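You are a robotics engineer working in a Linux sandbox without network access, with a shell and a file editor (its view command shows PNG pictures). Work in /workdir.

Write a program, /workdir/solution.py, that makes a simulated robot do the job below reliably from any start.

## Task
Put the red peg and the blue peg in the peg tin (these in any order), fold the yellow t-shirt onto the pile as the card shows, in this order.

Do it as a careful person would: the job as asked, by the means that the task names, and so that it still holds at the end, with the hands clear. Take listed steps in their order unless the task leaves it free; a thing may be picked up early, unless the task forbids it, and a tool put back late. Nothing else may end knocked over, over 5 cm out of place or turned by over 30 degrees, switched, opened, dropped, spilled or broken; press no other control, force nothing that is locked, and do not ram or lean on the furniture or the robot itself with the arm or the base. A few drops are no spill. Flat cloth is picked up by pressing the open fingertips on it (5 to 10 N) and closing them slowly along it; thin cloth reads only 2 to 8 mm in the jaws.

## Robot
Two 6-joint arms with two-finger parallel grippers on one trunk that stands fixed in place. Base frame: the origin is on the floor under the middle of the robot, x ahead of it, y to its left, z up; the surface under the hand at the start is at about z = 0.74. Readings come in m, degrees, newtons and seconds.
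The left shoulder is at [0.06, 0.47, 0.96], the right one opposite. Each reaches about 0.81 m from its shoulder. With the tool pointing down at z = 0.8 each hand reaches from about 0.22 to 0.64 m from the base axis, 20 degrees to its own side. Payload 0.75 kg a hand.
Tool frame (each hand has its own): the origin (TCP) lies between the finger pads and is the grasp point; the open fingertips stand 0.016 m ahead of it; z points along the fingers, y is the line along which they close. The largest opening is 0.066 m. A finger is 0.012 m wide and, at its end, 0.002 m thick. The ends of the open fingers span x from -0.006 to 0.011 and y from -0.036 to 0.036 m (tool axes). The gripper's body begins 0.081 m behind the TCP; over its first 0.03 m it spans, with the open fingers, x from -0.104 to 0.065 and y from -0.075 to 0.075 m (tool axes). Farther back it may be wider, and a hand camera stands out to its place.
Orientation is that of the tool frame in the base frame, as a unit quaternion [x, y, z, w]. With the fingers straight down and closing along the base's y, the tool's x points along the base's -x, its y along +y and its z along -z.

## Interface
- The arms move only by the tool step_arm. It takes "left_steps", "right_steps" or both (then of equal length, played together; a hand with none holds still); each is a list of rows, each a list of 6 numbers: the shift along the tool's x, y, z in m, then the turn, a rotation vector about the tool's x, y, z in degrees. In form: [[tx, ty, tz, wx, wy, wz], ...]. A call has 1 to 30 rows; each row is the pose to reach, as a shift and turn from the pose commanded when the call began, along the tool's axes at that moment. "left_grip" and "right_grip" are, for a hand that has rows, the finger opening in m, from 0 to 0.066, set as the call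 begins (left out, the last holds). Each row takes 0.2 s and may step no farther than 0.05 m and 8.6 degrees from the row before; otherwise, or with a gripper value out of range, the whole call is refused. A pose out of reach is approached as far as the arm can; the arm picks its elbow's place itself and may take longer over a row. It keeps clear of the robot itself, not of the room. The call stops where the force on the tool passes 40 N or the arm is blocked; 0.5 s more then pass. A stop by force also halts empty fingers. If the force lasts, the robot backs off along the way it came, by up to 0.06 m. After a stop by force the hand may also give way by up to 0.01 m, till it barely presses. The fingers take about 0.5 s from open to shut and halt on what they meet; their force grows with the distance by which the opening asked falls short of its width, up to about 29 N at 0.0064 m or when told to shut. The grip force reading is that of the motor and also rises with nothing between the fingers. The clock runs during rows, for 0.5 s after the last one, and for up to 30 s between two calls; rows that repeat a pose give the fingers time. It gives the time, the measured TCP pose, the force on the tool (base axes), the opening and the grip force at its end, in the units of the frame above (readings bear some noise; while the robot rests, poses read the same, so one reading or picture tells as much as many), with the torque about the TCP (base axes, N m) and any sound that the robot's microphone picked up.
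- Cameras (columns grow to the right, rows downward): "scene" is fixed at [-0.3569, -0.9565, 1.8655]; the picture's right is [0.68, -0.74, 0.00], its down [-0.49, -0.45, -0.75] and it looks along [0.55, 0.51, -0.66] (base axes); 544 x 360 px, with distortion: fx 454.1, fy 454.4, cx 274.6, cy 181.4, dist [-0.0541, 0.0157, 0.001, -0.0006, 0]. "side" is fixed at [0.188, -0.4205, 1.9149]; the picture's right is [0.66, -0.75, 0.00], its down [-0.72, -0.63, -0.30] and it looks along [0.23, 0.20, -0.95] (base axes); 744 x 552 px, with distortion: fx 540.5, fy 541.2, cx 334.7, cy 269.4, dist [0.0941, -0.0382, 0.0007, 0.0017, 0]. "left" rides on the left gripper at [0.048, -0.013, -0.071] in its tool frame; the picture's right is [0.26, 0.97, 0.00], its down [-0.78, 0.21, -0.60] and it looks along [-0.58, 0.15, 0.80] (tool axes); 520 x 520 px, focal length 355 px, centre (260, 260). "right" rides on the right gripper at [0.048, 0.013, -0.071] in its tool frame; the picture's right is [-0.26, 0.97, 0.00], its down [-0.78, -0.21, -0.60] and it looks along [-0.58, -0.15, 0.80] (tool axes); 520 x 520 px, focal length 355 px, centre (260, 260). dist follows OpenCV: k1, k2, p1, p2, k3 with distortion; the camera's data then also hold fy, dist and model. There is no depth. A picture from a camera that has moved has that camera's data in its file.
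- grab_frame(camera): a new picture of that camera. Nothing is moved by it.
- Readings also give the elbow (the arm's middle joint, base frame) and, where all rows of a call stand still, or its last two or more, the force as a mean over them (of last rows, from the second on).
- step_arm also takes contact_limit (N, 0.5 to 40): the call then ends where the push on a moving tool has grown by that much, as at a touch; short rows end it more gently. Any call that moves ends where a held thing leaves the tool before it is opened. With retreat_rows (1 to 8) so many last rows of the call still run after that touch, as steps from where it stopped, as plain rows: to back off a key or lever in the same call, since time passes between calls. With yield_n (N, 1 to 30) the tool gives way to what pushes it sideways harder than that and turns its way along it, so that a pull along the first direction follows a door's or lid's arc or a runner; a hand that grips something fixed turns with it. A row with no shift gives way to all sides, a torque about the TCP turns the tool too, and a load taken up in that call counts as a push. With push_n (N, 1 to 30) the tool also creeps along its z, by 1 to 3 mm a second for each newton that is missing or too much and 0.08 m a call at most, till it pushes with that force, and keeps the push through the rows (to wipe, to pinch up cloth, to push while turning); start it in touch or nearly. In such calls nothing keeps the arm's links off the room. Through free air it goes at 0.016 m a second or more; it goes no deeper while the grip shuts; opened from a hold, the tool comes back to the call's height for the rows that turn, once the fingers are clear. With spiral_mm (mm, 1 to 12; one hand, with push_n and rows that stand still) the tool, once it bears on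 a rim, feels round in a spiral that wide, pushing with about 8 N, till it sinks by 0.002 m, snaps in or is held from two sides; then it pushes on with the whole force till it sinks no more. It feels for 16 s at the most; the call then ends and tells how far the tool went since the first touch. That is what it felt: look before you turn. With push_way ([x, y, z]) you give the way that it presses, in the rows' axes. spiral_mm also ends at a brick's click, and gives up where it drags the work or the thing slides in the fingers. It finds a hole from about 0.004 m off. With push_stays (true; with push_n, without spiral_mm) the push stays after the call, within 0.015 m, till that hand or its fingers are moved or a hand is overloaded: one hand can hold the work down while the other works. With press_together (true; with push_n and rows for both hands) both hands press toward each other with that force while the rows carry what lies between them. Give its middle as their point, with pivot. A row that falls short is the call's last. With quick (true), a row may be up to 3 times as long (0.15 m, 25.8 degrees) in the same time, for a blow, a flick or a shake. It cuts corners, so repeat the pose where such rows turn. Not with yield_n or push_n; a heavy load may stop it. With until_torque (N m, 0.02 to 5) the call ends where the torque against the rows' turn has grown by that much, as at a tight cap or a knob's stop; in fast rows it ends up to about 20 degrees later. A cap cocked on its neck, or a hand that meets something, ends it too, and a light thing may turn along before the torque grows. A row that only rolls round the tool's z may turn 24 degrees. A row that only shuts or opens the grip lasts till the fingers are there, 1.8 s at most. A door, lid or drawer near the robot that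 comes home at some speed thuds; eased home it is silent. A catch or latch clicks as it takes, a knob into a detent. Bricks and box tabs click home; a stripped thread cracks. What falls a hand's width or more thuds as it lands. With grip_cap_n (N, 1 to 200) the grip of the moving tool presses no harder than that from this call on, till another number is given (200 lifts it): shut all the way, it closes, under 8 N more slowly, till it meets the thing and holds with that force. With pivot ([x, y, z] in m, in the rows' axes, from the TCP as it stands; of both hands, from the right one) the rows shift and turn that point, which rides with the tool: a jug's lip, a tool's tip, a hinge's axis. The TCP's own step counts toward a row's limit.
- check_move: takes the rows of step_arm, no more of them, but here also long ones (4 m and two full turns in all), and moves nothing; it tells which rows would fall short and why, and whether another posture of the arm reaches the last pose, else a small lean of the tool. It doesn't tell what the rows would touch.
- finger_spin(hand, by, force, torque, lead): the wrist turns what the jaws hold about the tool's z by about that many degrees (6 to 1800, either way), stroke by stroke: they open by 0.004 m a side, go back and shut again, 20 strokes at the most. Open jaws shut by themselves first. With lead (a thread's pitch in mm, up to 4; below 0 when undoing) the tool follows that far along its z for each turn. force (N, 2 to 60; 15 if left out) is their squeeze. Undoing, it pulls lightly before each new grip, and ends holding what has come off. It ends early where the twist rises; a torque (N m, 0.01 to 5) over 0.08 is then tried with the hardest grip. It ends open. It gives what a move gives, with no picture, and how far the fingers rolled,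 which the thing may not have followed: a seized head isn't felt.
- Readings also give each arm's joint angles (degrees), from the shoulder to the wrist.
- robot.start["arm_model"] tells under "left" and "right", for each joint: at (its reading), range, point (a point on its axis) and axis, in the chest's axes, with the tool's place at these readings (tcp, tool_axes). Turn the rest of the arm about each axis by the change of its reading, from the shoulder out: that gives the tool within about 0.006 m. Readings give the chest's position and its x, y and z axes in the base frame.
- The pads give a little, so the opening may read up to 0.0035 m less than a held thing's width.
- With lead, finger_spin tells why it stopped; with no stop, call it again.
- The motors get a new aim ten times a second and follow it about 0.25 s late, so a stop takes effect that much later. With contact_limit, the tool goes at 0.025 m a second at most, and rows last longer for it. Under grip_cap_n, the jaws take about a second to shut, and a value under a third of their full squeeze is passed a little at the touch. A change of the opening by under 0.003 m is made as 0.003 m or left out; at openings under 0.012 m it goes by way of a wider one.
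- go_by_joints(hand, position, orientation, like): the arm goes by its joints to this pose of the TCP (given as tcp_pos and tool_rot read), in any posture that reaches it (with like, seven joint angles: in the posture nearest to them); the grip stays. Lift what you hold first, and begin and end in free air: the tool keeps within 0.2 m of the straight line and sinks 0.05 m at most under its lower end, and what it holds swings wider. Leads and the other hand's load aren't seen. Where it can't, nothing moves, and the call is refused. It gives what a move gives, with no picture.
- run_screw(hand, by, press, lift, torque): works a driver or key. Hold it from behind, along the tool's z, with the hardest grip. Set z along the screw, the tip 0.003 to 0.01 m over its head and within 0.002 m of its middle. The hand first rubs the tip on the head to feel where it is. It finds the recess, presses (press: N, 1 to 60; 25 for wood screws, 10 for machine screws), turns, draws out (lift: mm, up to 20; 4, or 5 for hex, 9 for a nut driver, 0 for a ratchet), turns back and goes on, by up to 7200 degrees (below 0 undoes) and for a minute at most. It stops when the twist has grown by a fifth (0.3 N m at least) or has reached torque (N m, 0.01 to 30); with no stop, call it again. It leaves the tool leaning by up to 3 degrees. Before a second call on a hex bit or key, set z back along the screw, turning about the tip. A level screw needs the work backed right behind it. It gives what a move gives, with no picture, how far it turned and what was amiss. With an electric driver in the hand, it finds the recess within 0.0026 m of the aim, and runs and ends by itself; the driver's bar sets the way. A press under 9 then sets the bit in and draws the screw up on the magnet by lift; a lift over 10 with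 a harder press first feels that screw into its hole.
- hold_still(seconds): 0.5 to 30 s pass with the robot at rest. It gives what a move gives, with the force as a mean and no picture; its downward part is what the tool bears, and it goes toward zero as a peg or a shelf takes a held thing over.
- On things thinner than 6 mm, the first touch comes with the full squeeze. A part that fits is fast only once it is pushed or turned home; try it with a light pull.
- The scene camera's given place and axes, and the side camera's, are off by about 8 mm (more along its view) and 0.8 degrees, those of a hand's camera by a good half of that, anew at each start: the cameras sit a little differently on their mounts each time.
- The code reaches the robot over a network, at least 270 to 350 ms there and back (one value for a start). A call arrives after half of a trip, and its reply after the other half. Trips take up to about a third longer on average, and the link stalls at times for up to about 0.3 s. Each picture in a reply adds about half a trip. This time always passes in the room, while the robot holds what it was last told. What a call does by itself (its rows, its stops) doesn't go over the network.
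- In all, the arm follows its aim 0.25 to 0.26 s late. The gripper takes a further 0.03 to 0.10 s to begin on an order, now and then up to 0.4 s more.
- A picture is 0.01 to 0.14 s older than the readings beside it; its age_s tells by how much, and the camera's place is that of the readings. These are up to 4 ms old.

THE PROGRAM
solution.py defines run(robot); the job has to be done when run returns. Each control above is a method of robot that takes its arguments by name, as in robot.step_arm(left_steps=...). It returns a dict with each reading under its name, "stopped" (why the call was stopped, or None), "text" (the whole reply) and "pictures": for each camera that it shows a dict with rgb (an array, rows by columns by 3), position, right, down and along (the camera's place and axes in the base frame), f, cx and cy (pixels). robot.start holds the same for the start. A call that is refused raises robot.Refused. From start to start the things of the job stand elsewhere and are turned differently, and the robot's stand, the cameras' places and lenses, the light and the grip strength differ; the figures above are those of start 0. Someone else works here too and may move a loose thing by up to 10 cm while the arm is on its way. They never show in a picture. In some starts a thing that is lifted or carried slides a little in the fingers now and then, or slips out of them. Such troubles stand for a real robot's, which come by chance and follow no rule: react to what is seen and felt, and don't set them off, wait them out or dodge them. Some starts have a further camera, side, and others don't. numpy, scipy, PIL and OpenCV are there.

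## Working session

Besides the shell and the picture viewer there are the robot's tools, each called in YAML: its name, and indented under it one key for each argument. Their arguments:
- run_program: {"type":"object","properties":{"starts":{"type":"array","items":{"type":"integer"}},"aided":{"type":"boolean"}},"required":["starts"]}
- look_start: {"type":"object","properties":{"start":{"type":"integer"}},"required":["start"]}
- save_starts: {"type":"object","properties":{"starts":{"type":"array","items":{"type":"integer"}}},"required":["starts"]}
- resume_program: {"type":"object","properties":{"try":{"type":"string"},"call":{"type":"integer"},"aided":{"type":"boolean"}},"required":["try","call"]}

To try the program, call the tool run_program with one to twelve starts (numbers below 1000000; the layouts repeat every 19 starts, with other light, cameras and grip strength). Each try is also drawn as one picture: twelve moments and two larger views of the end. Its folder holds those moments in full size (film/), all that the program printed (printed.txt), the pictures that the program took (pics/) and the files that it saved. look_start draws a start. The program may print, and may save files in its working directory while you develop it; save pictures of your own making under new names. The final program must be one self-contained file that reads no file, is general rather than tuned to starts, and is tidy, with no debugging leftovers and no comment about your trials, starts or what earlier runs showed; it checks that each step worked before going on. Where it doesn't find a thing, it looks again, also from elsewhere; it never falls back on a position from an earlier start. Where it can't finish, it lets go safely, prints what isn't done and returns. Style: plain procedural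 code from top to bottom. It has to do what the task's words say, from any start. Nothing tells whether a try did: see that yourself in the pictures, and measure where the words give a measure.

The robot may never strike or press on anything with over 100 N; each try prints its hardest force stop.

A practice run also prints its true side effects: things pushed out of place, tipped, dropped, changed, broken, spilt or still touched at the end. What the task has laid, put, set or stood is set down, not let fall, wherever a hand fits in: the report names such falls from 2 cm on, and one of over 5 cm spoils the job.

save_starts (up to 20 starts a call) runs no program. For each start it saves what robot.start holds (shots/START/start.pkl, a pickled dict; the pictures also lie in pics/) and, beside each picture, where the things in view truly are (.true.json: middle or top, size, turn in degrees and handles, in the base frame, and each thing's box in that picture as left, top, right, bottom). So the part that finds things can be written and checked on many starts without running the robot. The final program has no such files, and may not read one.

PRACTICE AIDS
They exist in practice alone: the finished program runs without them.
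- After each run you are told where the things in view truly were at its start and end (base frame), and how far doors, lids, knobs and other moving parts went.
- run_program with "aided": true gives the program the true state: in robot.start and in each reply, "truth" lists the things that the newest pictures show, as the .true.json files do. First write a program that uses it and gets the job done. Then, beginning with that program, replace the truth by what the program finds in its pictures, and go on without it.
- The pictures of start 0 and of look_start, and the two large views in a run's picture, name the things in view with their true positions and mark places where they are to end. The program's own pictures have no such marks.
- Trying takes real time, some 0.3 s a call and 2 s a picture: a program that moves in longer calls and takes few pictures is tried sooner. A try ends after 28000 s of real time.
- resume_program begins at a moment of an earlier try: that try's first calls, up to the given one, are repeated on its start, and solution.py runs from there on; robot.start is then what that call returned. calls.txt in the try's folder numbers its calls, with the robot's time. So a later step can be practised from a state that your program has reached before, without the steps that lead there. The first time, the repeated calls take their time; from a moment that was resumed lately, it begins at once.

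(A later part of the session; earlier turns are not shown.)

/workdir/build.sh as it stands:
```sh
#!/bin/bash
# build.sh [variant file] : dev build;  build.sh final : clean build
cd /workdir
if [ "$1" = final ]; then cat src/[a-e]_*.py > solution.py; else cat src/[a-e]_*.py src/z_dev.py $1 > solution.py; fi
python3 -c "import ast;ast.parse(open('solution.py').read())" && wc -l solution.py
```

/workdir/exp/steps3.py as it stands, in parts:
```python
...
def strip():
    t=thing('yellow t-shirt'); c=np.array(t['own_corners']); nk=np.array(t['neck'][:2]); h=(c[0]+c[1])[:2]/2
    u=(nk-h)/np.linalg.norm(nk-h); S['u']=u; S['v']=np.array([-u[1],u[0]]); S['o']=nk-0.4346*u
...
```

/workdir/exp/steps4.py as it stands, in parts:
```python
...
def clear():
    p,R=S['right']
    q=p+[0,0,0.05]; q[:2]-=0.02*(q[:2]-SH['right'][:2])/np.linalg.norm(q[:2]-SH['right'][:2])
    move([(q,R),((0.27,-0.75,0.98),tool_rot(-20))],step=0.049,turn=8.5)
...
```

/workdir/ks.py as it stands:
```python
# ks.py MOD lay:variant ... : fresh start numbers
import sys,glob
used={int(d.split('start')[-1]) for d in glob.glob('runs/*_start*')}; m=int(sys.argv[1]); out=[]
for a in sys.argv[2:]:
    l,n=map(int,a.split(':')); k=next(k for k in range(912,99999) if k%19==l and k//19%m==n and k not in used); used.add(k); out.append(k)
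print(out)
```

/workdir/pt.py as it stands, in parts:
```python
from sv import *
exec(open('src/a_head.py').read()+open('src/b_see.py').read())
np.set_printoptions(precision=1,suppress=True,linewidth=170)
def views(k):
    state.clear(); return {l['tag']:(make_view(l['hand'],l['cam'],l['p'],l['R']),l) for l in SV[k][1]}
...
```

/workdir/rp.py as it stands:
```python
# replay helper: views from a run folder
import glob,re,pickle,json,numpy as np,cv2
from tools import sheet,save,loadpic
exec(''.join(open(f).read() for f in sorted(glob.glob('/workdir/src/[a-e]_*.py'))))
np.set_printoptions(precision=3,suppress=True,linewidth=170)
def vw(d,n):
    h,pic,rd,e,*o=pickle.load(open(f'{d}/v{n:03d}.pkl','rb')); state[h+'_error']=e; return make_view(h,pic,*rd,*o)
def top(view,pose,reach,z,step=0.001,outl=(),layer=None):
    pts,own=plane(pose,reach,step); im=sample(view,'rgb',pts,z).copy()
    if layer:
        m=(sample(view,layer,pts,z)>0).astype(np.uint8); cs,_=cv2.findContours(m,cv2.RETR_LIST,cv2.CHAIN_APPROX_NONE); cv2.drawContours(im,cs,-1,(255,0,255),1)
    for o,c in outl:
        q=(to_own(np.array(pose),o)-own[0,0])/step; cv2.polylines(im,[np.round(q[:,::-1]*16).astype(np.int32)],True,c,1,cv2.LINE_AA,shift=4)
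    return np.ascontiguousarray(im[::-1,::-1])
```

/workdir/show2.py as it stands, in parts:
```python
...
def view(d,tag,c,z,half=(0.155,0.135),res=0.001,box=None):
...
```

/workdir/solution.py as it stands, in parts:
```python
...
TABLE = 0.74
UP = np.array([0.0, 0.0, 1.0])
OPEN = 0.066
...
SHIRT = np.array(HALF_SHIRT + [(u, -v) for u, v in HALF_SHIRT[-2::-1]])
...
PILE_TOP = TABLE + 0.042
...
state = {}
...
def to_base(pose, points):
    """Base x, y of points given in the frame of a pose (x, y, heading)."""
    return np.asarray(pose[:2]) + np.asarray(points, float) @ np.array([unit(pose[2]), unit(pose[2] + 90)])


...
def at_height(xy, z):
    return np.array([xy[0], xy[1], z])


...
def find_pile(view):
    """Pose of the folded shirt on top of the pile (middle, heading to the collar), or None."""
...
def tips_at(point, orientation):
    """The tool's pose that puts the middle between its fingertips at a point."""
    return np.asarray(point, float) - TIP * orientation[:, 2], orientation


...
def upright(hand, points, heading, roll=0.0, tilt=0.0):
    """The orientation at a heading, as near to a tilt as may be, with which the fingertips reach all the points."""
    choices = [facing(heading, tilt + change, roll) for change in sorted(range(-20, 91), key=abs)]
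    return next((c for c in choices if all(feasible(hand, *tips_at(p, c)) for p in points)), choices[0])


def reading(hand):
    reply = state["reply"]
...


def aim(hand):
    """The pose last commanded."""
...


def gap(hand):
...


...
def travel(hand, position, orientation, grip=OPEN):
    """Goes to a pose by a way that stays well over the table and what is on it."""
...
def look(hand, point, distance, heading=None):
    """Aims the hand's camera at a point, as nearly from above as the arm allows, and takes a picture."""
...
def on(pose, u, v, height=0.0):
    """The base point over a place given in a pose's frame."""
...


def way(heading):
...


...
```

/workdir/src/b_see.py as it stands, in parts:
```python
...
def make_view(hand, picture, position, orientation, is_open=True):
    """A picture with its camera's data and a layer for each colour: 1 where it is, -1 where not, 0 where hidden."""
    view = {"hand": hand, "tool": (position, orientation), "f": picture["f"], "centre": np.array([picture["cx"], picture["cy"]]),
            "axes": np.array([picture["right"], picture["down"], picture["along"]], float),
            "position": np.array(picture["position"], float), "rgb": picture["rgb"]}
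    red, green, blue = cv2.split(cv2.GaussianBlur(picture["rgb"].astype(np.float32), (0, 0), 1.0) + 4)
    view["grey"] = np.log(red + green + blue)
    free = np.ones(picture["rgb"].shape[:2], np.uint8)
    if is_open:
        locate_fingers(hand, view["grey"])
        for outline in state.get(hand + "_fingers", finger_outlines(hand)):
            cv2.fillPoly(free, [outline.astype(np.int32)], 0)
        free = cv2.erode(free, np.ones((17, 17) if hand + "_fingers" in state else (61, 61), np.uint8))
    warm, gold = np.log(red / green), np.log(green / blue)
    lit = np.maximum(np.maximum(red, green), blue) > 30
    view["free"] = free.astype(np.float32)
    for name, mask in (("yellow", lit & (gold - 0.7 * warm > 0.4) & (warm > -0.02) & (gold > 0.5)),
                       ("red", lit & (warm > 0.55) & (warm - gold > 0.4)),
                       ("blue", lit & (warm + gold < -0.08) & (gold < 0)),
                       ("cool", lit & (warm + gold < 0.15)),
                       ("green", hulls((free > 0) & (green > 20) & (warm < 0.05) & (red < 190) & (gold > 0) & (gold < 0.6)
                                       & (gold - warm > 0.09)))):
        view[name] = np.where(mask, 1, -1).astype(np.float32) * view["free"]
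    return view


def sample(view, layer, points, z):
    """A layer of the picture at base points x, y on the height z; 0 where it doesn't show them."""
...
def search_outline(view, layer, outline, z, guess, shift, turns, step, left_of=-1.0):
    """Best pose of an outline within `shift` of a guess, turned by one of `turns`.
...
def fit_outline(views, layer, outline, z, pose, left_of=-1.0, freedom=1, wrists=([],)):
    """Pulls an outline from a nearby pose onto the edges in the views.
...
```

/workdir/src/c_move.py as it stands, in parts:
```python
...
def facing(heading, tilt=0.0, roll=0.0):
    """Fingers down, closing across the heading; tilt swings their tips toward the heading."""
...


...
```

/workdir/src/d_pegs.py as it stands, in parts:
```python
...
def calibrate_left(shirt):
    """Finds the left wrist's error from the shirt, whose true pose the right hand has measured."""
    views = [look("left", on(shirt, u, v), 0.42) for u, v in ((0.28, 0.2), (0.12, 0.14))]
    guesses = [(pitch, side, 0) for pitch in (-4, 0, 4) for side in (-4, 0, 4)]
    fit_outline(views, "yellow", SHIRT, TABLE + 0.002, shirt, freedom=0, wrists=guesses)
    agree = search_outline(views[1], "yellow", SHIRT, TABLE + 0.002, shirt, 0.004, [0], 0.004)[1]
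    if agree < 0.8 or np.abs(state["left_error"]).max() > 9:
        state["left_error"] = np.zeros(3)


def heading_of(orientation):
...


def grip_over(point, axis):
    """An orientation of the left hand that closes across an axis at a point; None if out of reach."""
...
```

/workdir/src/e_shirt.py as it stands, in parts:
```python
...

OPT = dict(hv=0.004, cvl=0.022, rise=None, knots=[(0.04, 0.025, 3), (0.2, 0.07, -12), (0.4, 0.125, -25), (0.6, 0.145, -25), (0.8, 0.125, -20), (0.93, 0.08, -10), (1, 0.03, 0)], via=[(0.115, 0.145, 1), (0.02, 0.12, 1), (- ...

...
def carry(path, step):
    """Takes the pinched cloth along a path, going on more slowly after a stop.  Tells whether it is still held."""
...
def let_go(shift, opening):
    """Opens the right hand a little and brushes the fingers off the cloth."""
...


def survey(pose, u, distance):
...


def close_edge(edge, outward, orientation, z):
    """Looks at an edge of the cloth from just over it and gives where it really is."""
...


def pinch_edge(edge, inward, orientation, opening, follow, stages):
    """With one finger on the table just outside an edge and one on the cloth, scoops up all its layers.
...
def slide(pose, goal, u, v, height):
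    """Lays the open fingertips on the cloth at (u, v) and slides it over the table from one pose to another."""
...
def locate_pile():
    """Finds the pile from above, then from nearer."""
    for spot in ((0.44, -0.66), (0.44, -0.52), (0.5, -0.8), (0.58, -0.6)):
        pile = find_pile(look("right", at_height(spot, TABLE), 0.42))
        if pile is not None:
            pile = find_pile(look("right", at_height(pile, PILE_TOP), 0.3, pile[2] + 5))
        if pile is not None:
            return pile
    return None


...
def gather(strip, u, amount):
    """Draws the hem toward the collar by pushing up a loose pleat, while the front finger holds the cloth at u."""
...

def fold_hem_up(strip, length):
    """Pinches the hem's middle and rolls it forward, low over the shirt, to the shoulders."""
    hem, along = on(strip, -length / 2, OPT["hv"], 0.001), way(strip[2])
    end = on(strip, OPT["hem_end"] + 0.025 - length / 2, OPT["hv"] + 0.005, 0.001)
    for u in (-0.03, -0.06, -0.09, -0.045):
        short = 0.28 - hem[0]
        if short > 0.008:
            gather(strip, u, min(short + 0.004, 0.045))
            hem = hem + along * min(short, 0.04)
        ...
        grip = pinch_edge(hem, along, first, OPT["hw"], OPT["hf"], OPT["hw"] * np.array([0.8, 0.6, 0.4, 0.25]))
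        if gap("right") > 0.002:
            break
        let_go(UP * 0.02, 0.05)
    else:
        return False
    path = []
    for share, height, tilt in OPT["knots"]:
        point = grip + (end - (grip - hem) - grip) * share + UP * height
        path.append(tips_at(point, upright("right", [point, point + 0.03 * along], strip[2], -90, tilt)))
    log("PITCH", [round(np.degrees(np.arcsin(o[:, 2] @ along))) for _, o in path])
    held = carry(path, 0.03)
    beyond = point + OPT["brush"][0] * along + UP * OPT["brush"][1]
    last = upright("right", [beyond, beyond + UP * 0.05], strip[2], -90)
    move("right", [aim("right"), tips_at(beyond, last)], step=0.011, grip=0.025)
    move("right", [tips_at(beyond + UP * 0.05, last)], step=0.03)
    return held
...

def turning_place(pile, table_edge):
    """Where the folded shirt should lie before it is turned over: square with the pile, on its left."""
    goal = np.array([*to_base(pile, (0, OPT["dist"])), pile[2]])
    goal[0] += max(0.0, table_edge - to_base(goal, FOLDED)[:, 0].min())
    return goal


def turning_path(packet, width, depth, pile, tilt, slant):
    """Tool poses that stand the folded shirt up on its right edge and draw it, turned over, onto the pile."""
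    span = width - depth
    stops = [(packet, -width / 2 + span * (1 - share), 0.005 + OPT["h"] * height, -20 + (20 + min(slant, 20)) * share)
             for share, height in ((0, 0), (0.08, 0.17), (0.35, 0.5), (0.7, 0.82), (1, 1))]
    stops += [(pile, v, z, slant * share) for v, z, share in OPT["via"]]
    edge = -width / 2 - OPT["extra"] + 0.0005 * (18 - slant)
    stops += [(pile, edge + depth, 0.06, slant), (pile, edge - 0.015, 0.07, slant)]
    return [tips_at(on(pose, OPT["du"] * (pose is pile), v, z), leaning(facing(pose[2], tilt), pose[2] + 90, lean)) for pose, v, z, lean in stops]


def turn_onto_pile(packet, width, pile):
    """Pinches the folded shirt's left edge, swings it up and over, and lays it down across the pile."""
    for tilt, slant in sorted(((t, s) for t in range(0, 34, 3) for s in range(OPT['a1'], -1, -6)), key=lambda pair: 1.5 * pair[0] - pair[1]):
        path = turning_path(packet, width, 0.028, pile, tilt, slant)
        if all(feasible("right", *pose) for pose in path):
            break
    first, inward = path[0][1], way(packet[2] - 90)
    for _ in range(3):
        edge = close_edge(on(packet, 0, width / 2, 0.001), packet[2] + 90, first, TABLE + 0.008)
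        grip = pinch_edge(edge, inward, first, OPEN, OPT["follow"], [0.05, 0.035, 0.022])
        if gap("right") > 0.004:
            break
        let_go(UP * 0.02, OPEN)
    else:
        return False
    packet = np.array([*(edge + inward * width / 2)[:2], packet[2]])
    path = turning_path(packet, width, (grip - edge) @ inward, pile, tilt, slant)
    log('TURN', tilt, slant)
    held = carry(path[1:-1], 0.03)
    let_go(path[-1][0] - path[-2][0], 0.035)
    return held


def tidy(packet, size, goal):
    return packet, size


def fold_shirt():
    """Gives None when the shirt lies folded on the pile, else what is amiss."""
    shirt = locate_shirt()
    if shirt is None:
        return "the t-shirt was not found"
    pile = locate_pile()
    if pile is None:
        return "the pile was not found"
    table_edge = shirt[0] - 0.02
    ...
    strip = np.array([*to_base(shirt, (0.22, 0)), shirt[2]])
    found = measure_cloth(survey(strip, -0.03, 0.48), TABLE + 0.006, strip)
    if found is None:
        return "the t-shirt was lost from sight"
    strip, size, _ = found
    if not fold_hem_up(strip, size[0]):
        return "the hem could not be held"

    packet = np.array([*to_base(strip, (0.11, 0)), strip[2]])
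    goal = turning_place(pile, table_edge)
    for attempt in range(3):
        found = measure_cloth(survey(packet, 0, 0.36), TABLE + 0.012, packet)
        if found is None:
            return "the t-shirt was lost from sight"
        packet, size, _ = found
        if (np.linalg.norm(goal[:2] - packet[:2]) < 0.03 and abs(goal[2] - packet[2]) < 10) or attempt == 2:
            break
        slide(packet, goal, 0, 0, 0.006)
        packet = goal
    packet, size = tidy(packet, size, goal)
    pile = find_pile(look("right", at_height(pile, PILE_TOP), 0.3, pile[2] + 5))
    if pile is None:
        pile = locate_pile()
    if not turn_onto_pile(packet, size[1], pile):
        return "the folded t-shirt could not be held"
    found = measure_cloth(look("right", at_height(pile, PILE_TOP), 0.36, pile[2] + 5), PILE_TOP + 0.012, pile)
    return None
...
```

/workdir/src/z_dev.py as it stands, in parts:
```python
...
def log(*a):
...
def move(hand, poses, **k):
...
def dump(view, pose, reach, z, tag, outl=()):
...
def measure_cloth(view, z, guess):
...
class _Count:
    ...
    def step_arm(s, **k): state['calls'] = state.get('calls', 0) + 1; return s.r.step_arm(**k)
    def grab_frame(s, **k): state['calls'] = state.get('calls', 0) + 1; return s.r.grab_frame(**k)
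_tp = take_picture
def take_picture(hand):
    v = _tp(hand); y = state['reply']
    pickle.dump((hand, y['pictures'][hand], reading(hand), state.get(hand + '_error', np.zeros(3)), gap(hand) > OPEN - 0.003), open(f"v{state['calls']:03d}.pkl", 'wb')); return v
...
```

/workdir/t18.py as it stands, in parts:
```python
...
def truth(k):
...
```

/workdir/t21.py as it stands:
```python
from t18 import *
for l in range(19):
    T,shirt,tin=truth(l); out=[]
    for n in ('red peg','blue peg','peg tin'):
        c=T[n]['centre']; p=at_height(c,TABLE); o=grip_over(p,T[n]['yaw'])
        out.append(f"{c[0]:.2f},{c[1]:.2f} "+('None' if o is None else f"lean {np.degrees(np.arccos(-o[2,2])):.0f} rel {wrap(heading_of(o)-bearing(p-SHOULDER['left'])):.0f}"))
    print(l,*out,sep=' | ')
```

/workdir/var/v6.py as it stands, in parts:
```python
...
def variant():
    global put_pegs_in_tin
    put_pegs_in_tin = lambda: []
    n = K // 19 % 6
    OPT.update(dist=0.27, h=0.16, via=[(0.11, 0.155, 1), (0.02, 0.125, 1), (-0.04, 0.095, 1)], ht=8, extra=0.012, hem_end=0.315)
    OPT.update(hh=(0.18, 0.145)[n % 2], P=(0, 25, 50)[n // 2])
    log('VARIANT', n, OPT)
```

View /workdir/v/a.png

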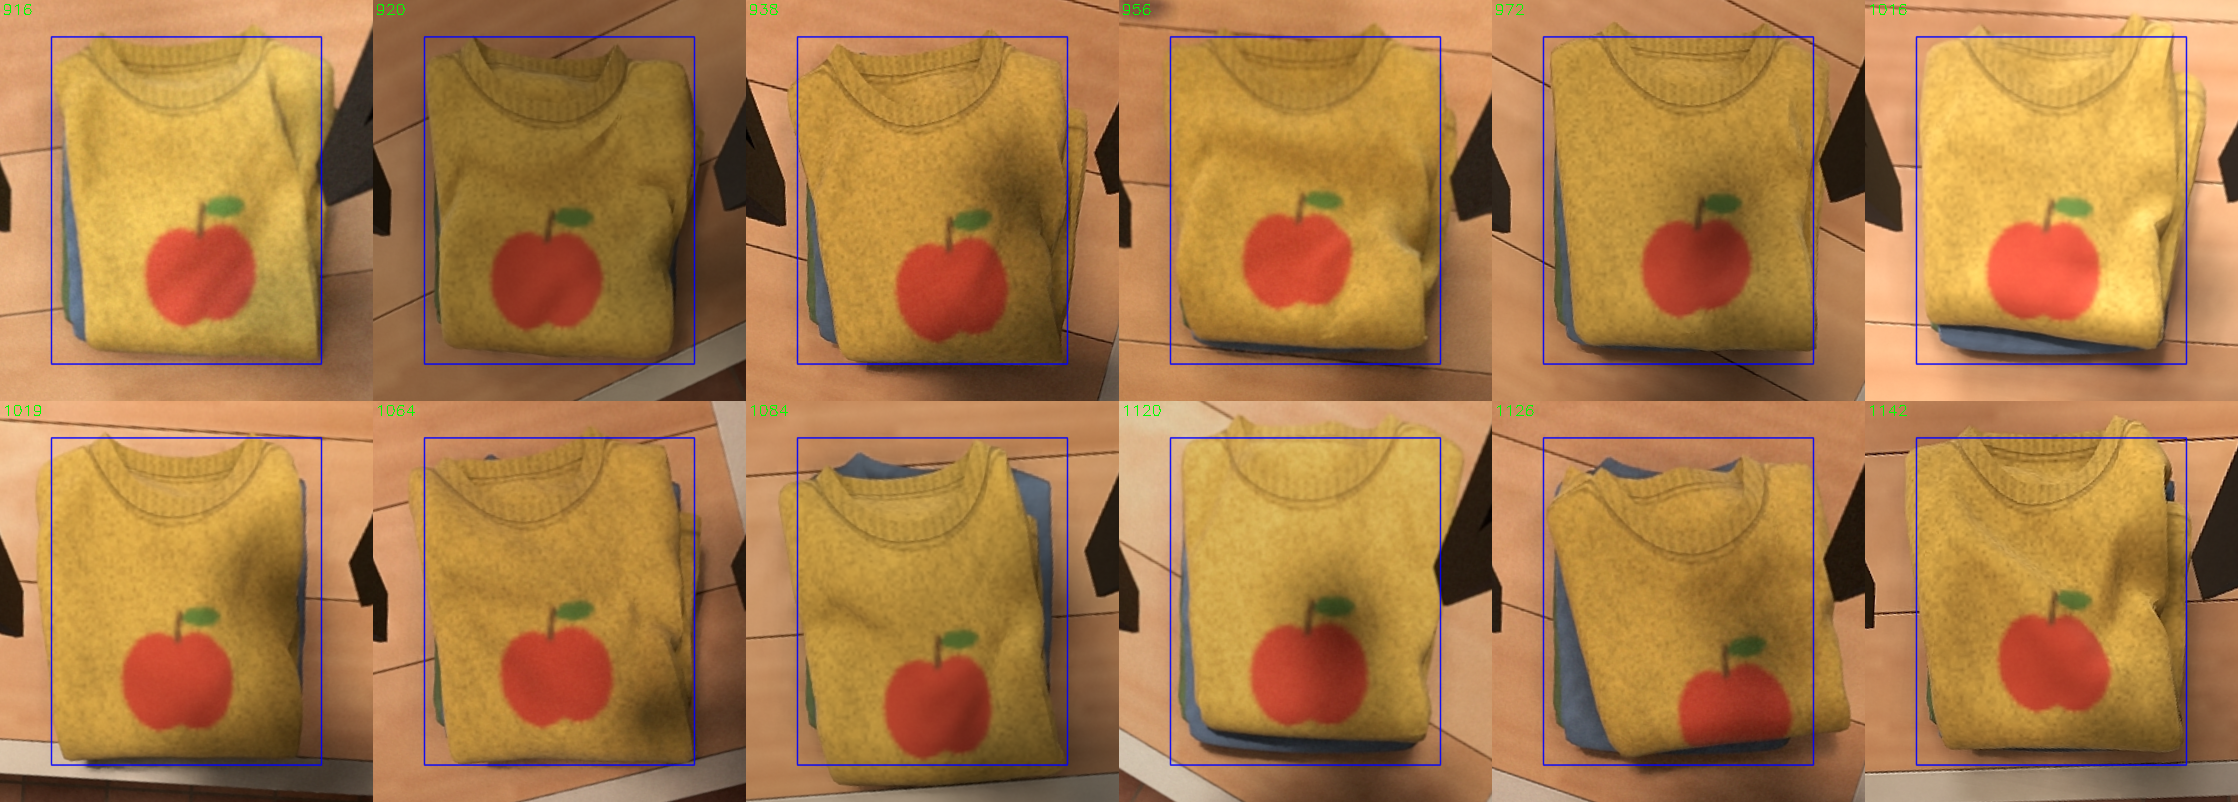

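```bash
cd /workdir; python3 - <<'E'
s=open('src/e_shirt.py').read()
a=s.index('def fold_hem_up('); b=s.index('def turning_place(')
s=s[:a]+'''def close_hem(hem, heading):
    over = upright("right", [hem + 0.015 * way(heading) + UP * 0.065], heading, -90)
    return close_edge(hem, heading + 180, over, TABLE + 0.004)


def fold_hem_up(strip, length):
    """Pinches the hem's middle and rolls it forward, low over the shirt, to the shoulders."""
    hem, along = on(strip, -length / 2, OPT["hv"], 0.001), way(strip[2])
    end = on(strip, OPT["hem_end"] + 0.025 - length / 2, OPT["hv"] + 0.005, 0.001)
    pleat = -0.045 + 0.5 * (0.28 - hem[0])
    for limit in (0.272, 0.26, 0.25):
        if hem[0] > limit:
            break
        gather(strip, pleat, min(0.284 - hem[0], 0.045))
        hem, pleat = close_hem(hem + along * min(0.275 - hem[0], 0.035), strip[2]), pleat - 0.03
    for _ in range(3):
        hem = close_hem(hem, strip[2])
        first = upright("right", [hem + (OPEN / 2 - 0.017) * along], strip[2], -90, OPT["ht"])
        log("HEMTILT", round(np.degrees(np.arcsin(first[:, 2] @ along))), hem[0].round(3))
        grip = pinch_edge(hem, along, first, OPEN, OPT["hf"], OPEN * np.array([0.8, 0.6, 0.4, 0.25]))
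        if gap("right") > 0.002:
            break
        let_go(UP * 0.02, 0.05)
    else:
        return False

    def stop(share, height, tilt):
        point = grip + (end - hem - 2 * (grip - hem)) * share + UP * height
        return tips_at(point, upright("right", [point, point + 0.03 * along], strip[2], -90, tilt))

    held = carry([stop(*knot) for knot in OPT["knots"][:3]], 0.03)
    log("HEMGAP", gap("right"))
    end = end - along * np.clip(18 * (gap("right") - 0.007), 0, 0.04)       # a thick pinch holds more of the length
    held = held and carry([stop(*knot) for knot in OPT["knots"][3:]], 0.03)
    beyond = end - (grip - hem) + 0.05 * along + UP * 0.032
    last = upright("right", [beyond, beyond + UP * 0.05], strip[2], -90)
    move("right", [aim("right"), tips_at(beyond, last)], step=0.011, grip=0.025)
    move("right", [tips_at(beyond + UP * 0.05, last)], step=0.03)
    return held


def comb(packet, height):
    """Draws the open fingertips just over the folded shirt toward its collar, to lay flat what stands up."""
    points = [on(packet, u, 0, height + z) for u, z in ((-0.11, 0.045), (-0.08, 0.022), (-0.05, 0.008), (-0.02, 0.0),
                                                         (0.015, 0.0), (0.055, 0.0), (0.1, 0.0), (0.115, 0.04))]
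    orientation = upright("right", points, packet[2])
    travel("right", *tips_at(points[0], orientation))
    for point in points[1:]:
        trail = state["right"][0] - reading("right")[0]
        move("right", [tips_at(point + trail, orientation)], step=0.015)


'''+s[b:]
s=s.replace("(end - hem - 2 * (grip - hem)) * share","(end - (grip - hem) - grip) * share")
a=s.index('def tidy('); b=s.index('def fold_shirt(')
s=s[:a]+'''def bring_to(packet, goal):
    """Slides the folded shirt till it lies near a pose.  Gives its pose and size, or None."""
    for attempt in range(4):
        found = measure_cloth(survey(packet, 0, 0.36), TABLE + 0.012, packet)
        if found is None:
            return None
        packet, size, _ = found
        if (np.linalg.norm(goal[:2] - packet[:2]) < 0.03 and abs(goal[2] - packet[2]) < 10) or attempt == 3:
            return packet, size
        slide(packet, goal, 0, 0, 0.006)
        packet = goal


'''+s[b:]
a=s.index('''    packet = np.array([*to_base(strip, (0.11, 0)), strip[2]])
    goal'''); b=s.index('''    pile = find_pile(look("right", at_height(pile, PILE_TOP), 0.3, pile[2] + 5))
    if pile is None:
        pile = locate_pile()''')
s=s[:a]+'''    goal = turning_place(pile, table_edge)
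    found = bring_to(np.array([*to_base(strip, (0.11, 0)), strip[2]]), goal)
    for height in (0.032, 0.027):
        if found is not None:
            comb(found[0], height)
            found = bring_to(found[0], goal)
    if found is None:
        return "the t-shirt was lost from sight"
    packet, size = found
'''+s[b:]
s=s.replace('on(pose, OPT["du"] * (pose is pile), v, z)','on(pose, OPT["pu"] + OPT["du"] * (pose is pile), v, z)')
s=s.replace('on(packet, 0, width / 2, 0.001)','on(packet, OPT["pu"], width / 2, 0.001)')
s=s.replace('packet = np.array([*(edge + inward * width / 2)[:2], packet[2]])','packet = np.array([*(edge + inward * width / 2 - OPT["pu"] * way(packet[2]))[:2], packet[2]])')
s=s.replace('du=0.006, brush=(0.03, 0.008),','du=0.0, pu=0.0,').replace('hem_end=0.32','hem_end=0.315')
open('src/e_shirt.py','w').write(s)
s=open('src/z_dev.py').read()
s=s.replace("def grab_frame(s, **k): state['calls'] = state.get('calls', 0) + 1; return s.r.grab_frame(**k)","def grab_frame(s, **k):\n        state['calls'] = state.get('calls', 0) + 1; r = s.r.grab_frame(**k)\n        if 'truth' in r: pickle.dump(r['truth'], open(f\"t{state['calls']:03d}.pkl\", 'wb'))\n        return r")
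open('src/z_dev.py','w').write(s)
E
cat > var/v12.py <<'E'

def variant():
    n = K // 19 % 2
    OPT.update(pu=(0.008, 0.016)[n])
    log('VARIANT', n, OPT)
E
./build.sh "var/v12.py"; python3 -m pyflakes solution.py 2>/dev/null | head; python3 t21.py 2>&1 | tail -3; python3 ks.py 2 0:1 1:0 1:1 2:1 5:0 5:1 7:0 4:1 13:0 10:0 18:1 17:0
```

```text
1069 solution.py
  File "<string>", line 519, in grip_over
  File "<string>", line 392, in aim
KeyError: 'left'
[931, 951, 1122, 1085, 955, 1164, 995, 1011, 925, 922, 987, 929]
```

```bash
cd /workdir; cat > t22.py <<'E'
from t18 import *
import time
state['left']=(np.array([.3,.1,1.]),facing(-60))
p=at_height((0.255,-0.077),TABLE); o=grip_over(p,26); print(np.degrees(np.arccos(-o[2,2])),heading_of(o),o[:,2])
for k in (1064,916,1120,1142):
    T,shirt,tin=truth(k); state.clear(); vs=[vw(f'runs/025_start{k}',n) for n in (3,7,9)]; t=time.time()
    fit_outline(vs[:2],"yellow",SHIRT,TABLE+.002,shirt,freedom=0,wrists=[(a,b,0) for a in (-4,0,4) for b in (-4,0,4)])
    print(k,state['left_error'],time.time()-t,search_outline(vs[1],"yellow",SHIRT,TABLE+.002,shirt,0.004,[0],0.004)[1:])
E
python3 t22.py
```

```text
12.000000000000018 26.531372843076483 [-0.12  -0.17  -0.978]
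1064 [-0.19  -3.365 -4.549] 1.1352934837341309 (np.float32(0.9662853), np.float32(0.42280954))
916 [-2.358  3.445 -3.031] 1.2288689613342285 (np.float32(0.7876974), np.float32(0.2169232))
1120 [-4.136  2.095  1.782] 1.0453333854675293 (np.float32(-0.21412669), np.float32(0.17849725))
1142 [-0.575  1.145  2.81 ] 0.9997119903564453 (np.float32(0.9638227), np.float32(0.42666554))
```

```bash
cd /workdir; cat > t23.py <<'E'
from t18 import *
ims=[]
for k,n in ((1120,7),(1120,11),(916,7)):
    T,shirt,tin=truth(k); state.clear(); v=vw(f'runs/025_start{k}',3); v=vw(f'runs/025_start{k}',n); im=v['rgb'].copy()
    cs,_=cv2.findContours((v['yellow']>0).astype(np.uint8),cv2.RETR_LIST,cv2.CHAIN_APPROX_NONE); cv2.drawContours(im,cs,-1,(255,0,255),1); ims.append(im)
    print(v['rgb'][400:430,30:60].mean((0,1)), v['rgb'][330:350,100:120].mean((0,1)),v['rgb'][330:350,280:300].mean((0,1)))
cv2.imwrite('v/a.png',np.hstack(ims)[...,::-1])
E
python3 t23.py
```

```text
[241.16  205.416 147.684] [178.322 134.238 100.49 ] [254.175 231.507 181.692]
[246.228 216.416 147.227] [250.123 222.77  133.887] [252.667 235.167 185.215]
[72.95  61.618 52.25 ] [249.363 221.36  123.595] [246.613 210.077 170.447]
```

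View /workdir/v/a.png

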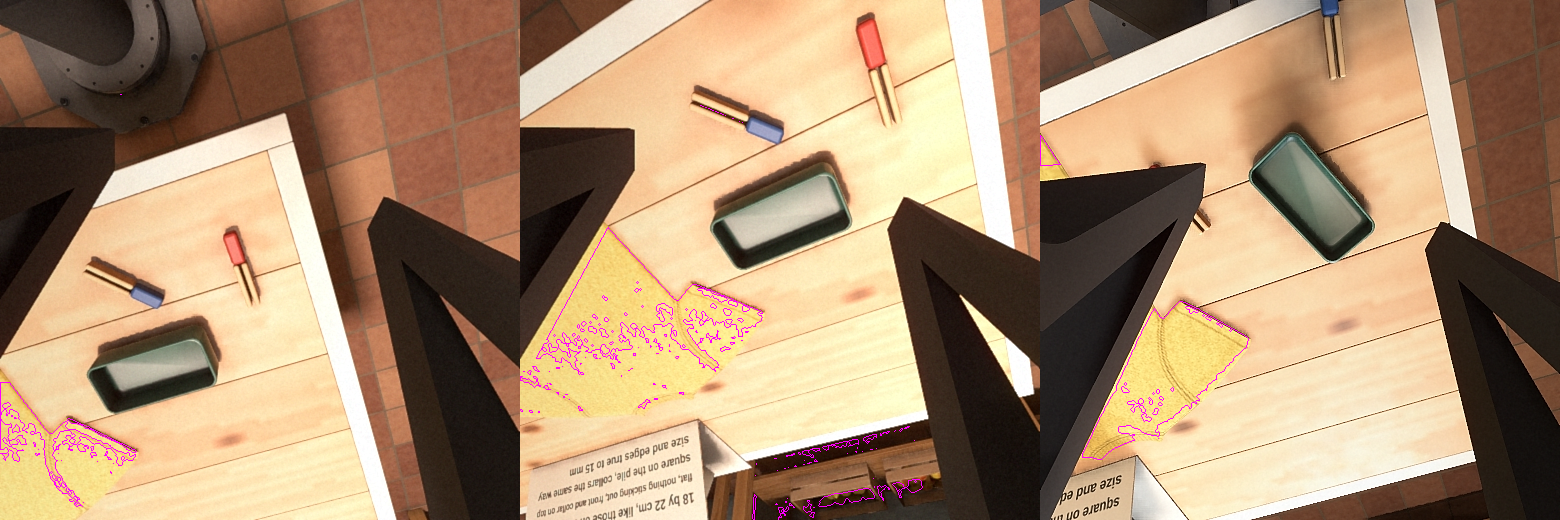

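```bash
cd /workdir; cat > t24.py <<'E'
from t18 import *
import matplotlib
rows={'s':[],'t':[]}
for d in sorted(glob.glob('runs/0[12]*_*')):
    k=int(d.split('start')[-1]); fs=sorted(glob.glob(d+'/v*.pkl'))
    if not fs: continue
    T,shirt,tin=truth(k); cnt={'left':0,'right':0}
    for f in fs[:40]:
        try: h,pic,rd,*_=pickle.load(open(f,'rb'))
        except Exception: continue
        cnt[h]+=1
        if cnt[h]>4: continue
        state.clear(); v=make_view(h,pic,*rd); v['b']=cv2.GaussianBlur(pic['rgb'].astype(np.float32),(0,0),1.0)+4
        rs=np.random.RandomState(0)
        S=to_base(shirt,np.c_[rs.uniform(.06,.37,300),rs.uniform(-.11,.11,300)])[None]
        Tb=to_base(shirt,np.c_[rs.uniform(.03,.18,300),rs.uniform(-.25,-.225,300)] if h=='right' else np.c_[rs.uniform(.3,.45,300),rs.uniform(.32,.4,300)])[None]
        for key,P in (('s',S),('t',Tb)):
            ok=sample(v,'free',P,TABLE)[0]>.99; c=sample(v,'b',P,TABLE)[0][ok]
            if len(c)>30: rows[key].append((k,h,c))
pickle.dump(rows,open('v/col.pkl','wb'))
E
sed -i '/^import matplotlib/d' t24.py; python3 t24.py; cat > t25.py <<'E'
import pickle,numpy as np
R=pickle.load(open('v/col.pkl','rb'))
for key in 'st':
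    C=np.concatenate([c for _,_,c in R[key]]); r,g,b=C.T; w,go=np.log(r/g),np.log(g/b); sc=go-.7*w
    print(key,len(C))
    for lo,hi in ((30,60),(60,100),(100,150),(150,190),(190,210),(210,225),(225,235),(235,242),(242,248),(248,260)):
        m=(g>=lo-4)&(g<hi-4)
        if m.sum()>50: print('  g',lo,hi,m.sum(),'score',np.percentile(sc[m],(0.3,2,50,98,99.7)).round(2),'gold',np.percentile(go[m],(0.3,2,50,98,99.7)).round(2),'warm',np.percentile(w[m],(1,50,99)).round(2))
E
python3 t25.py
```

```text
s 95839
  g 60 100 82 score [-0.03 -0.03  0.6   0.64  0.65] gold [0.04 0.05 0.8  0.85 0.86] warm [0.11 0.27 0.32]
  g 100 150 12093 score [0.45 0.56 0.65 0.71 0.74] gold [0.63 0.74 0.83 0.91 0.95] warm [0.19 0.26 0.32]
  g 150 190 62650 score [0.45 0.53 0.63 0.69 0.71] gold [0.6  0.68 0.8  0.88 0.91] warm [0.18 0.24 0.34]
  g 190 210 14241 score [0.38 0.45 0.6  0.67 0.68] gold [0.49 0.58 0.75 0.83 0.84] warm [0.14 0.22 0.28]
  g 210 225 3433 score [0.29 0.38 0.57 0.67 0.72] gold [0.39 0.46 0.7  0.8  0.83] warm [0.08 0.18 0.22]
  g 225 235 1314 score [0.18 0.37 0.58 0.74 0.76] gold [0.27 0.43 0.68 0.83 0.84] warm [0.05 0.13 0.16]
  g 235 242 700 score [0.3  0.37 0.57 0.76 0.77] gold [0.36 0.41 0.64 0.83 0.84] warm [0.03 0.09 0.11]
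  g 242 248 341 score [0.21 0.35 0.62 0.77 0.78] gold [0.25 0.38 0.66 0.82 0.83] warm [0.04 0.07 0.08]
  g 248 260 544 score [0.29 0.36 0.68 0.77 0.79] gold [0.31 0.37 0.69 0.8  0.82] warm [0.01 0.03 0.06]
t 86601
  g 30 60 648 score [0.02 0.07 0.2  0.54 0.59] gold [-0.02  0.05  0.45  0.55  0.57] warm [-0.14  0.37  0.43]
  g 60 100 1334 score [-0.03  0.02  0.18  0.56  0.58] gold [-0.1  -0.04  0.42  0.52  0.55] warm [-0.15  0.33  0.43]
  g 100 150 28204 score [0.03 0.09 0.17 0.22 0.5 ] gold [0.27 0.33 0.41 0.48 0.5 ] warm [0.26 0.34 0.42]
  g 150 190 45756 score [0.04 0.08 0.16 0.21 0.23] gold [0.22 0.28 0.39 0.45 0.48] warm [0.22 0.32 0.39]
  g 190 210 5749 score [0.01 0.05 0.14 0.2  0.25] gold [0.13 0.17 0.32 0.4  0.41] warm [0.1  0.26 0.32]
  g 210 225 2254 score [0.03 0.06 0.14 0.28 0.29] gold [0.12 0.14 0.26 0.41 0.41] warm [0.05 0.17 0.23]
  g 225 235 1243 score [0.04 0.06 0.15 0.3  0.31] gold [0.09 0.11 0.24 0.4  0.41] warm [-0.    0.13  0.16]
  g 235 242 689 score [0.06 0.09 0.17 0.32 0.32] gold [0.09 0.09 0.24 0.39 0.39] warm [-0.01  0.09  0.11]
  g 242 248 345 score [0.09 0.09 0.22 0.25 0.26] gold [0.08 0.09 0.27 0.31 0.31] warm [-0.02  0.07  0.08]
  g 248 260 274 score [0.08 0.1  0.23 0.26 0.26] gold [0.11 0.12 0.24 0.29 0.3 ] warm [0.01 0.04 0.06]
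```

```bash
cd /workdir; python3 - <<'E'
s=open('src/b_see.py').read()
s=s.replace('''    view["free"] = free.astype(np.float32)
    for name, mask in (("yellow", lit & (gold - 0.7 * warm > 0.4) & (warm > -0.02) & (gold > 0.5)),''','''    yellow, glare = gold - 0.7 * warm, green > 180                          # colours are paler in glare
    wood = np.median(np.append(yellow[(green > 120) & (yellow < 0.33)], 0.2))
    view["free"] = free.astype(np.float32)
    for name, mask in (("yellow", lit & (warm > -0.02) & np.where(glare, yellow > 0.1 + 1.5 * wood, (yellow > 0.4) & (gold > 0.5))),''')
open('src/b_see.py','w').write(s)
E
cat > t26.py <<'E'
from t18 import *
R=pickle.load(open('v/col.pkl','rb'))
br=sorted({(round(float(np.median(c[:,1]))),k,h) for k,h,c in R['s']},reverse=True); seen=[]; 
for g,k,h in br:
    if (k,h) not in seen: seen.append((k,h))
ims=[]
for k,h in seen[:12]:
    d=glob.glob(f'runs/*_start{k}')[-1]; state.clear()
    fs=[f for f in sorted(glob.glob(d+'/v*.pkl')) if pickle.load(open(f,'rb'))[0]==h]
    for f in (fs[0],fs[1]):
        v=vw(d,int(f[-7:-4])); im=v['rgb'].copy()
        cs,_=cv2.findContours((v['yellow']>0).astype(np.uint8),cv2.RETR_LIST,cv2.CHAIN_APPROX_NONE); cv2.drawContours(im,cs,-1,(255,0,255),2); cv2.putText(im,f'{k} {h}',(2,24),0,0.9,(0,255,0),2); ims.append(cv2.resize(im,(260,260),interpolation=cv2.INTER_AREA))
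cv2.imwrite('v/a.png',np.vstack([np.hstack(ims[i:i+8]) for i in range(0,len(ims),8)])[...,::-1])
E
python3 t26.py
```

```text
(no output)
```

View /workdir/v/a.png

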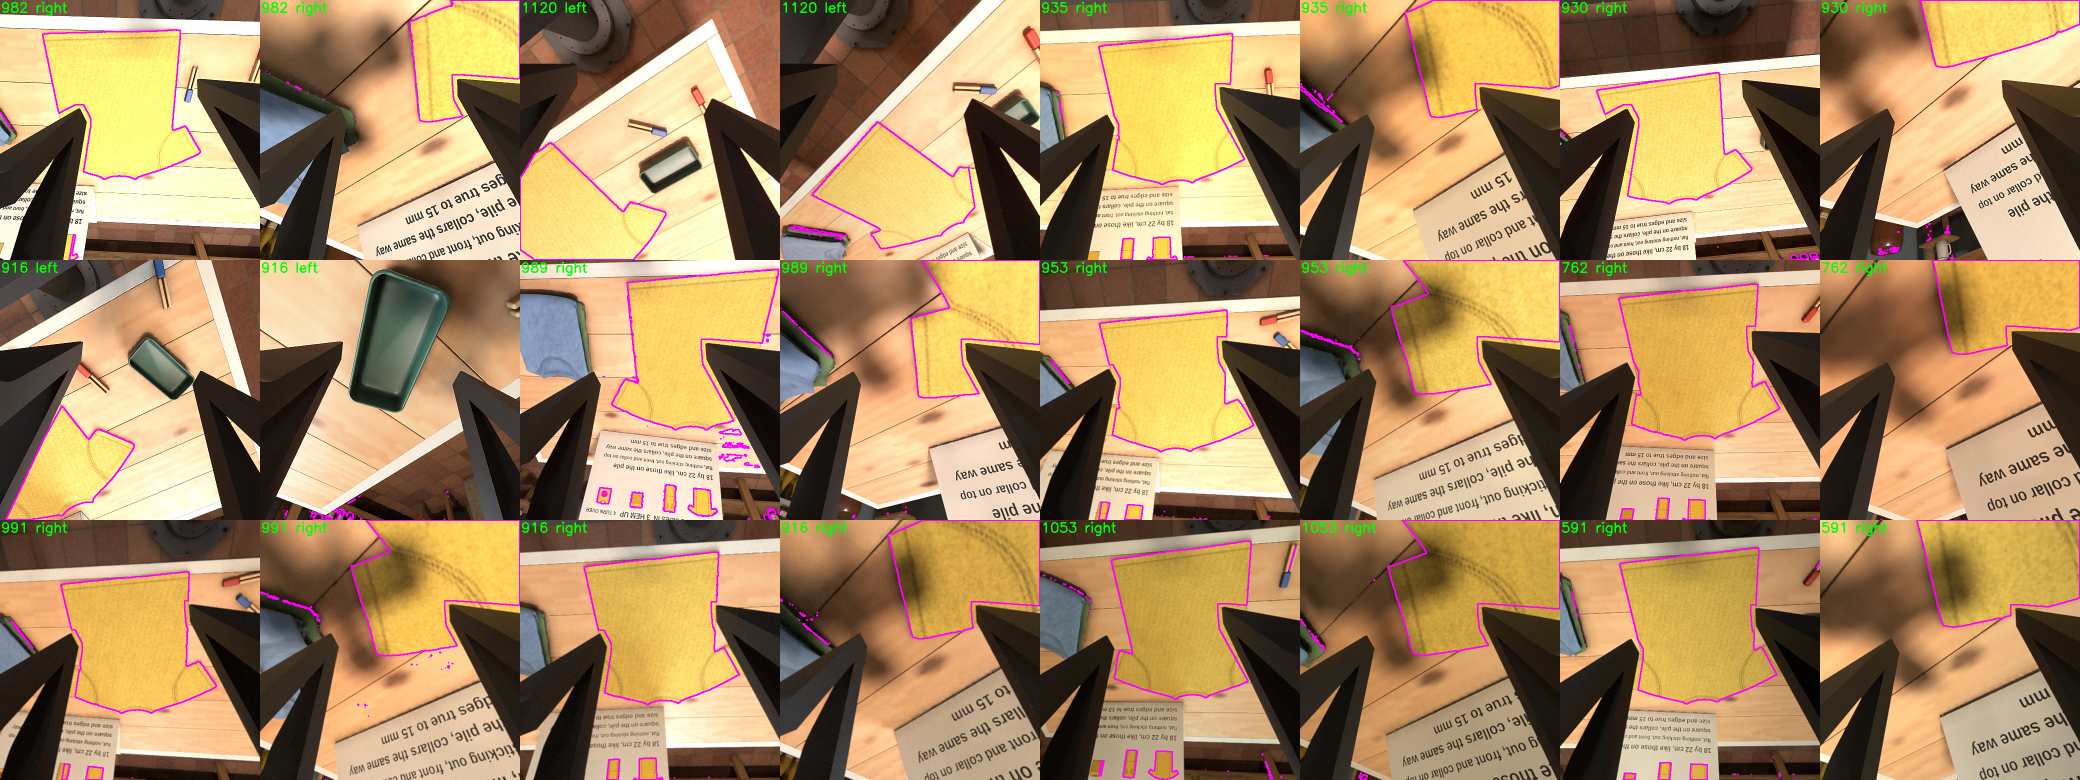

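```bash
cd /workdir; python3 - <<'E'
s=open('src/b_see.py').read()
s=s.replace("wood = np.median(np.append(yellow[(green > 120) & (yellow < 0.33)], 0.2))","wood = max(np.median(np.append(yellow[(green > 120) & (gold > 0.17) & (yellow < 0.33)], 0.2)), 0.12)")
open('src/b_see.py','w').write(s)
s=open('src/d_pegs.py').read()
s=s.replace('''    agree = search_outline(views[1], "yellow", SHIRT, TABLE + 0.002, shirt, 0.004, [0], 0.004)[1]''','''    agree = max(search_outline(view, "yellow", SHIRT, TABLE + 0.002, shirt, 0.004, [0], 0.004)[1] for view in views)''')
open('src/d_pegs.py','w').write(s)
E
python3 t22.py; ./build.sh "var/v12.py"
```

```text
12.000000000000018 26.531372843076483 [-0.12  -0.17  -0.978]
1064 [-0.059 -3.194 -4.594] 1.2579991817474365 (np.float32(0.96555907), np.float32(0.42787713))
916 [-2.3    4.047 -2.799] 1.1087818145751953 (np.float32(0.87871164), np.float32(0.2294264))
1120 [-3.859  1.986  2.739] 0.8763775825500488 (np.float32(0.9518317), np.float32(0.1927901))
1142 [-0.564  1.195  2.824] 0.9447100162506104 (np.float32(0.96145576), np.float32(0.42716494))
1071 solution.py
```

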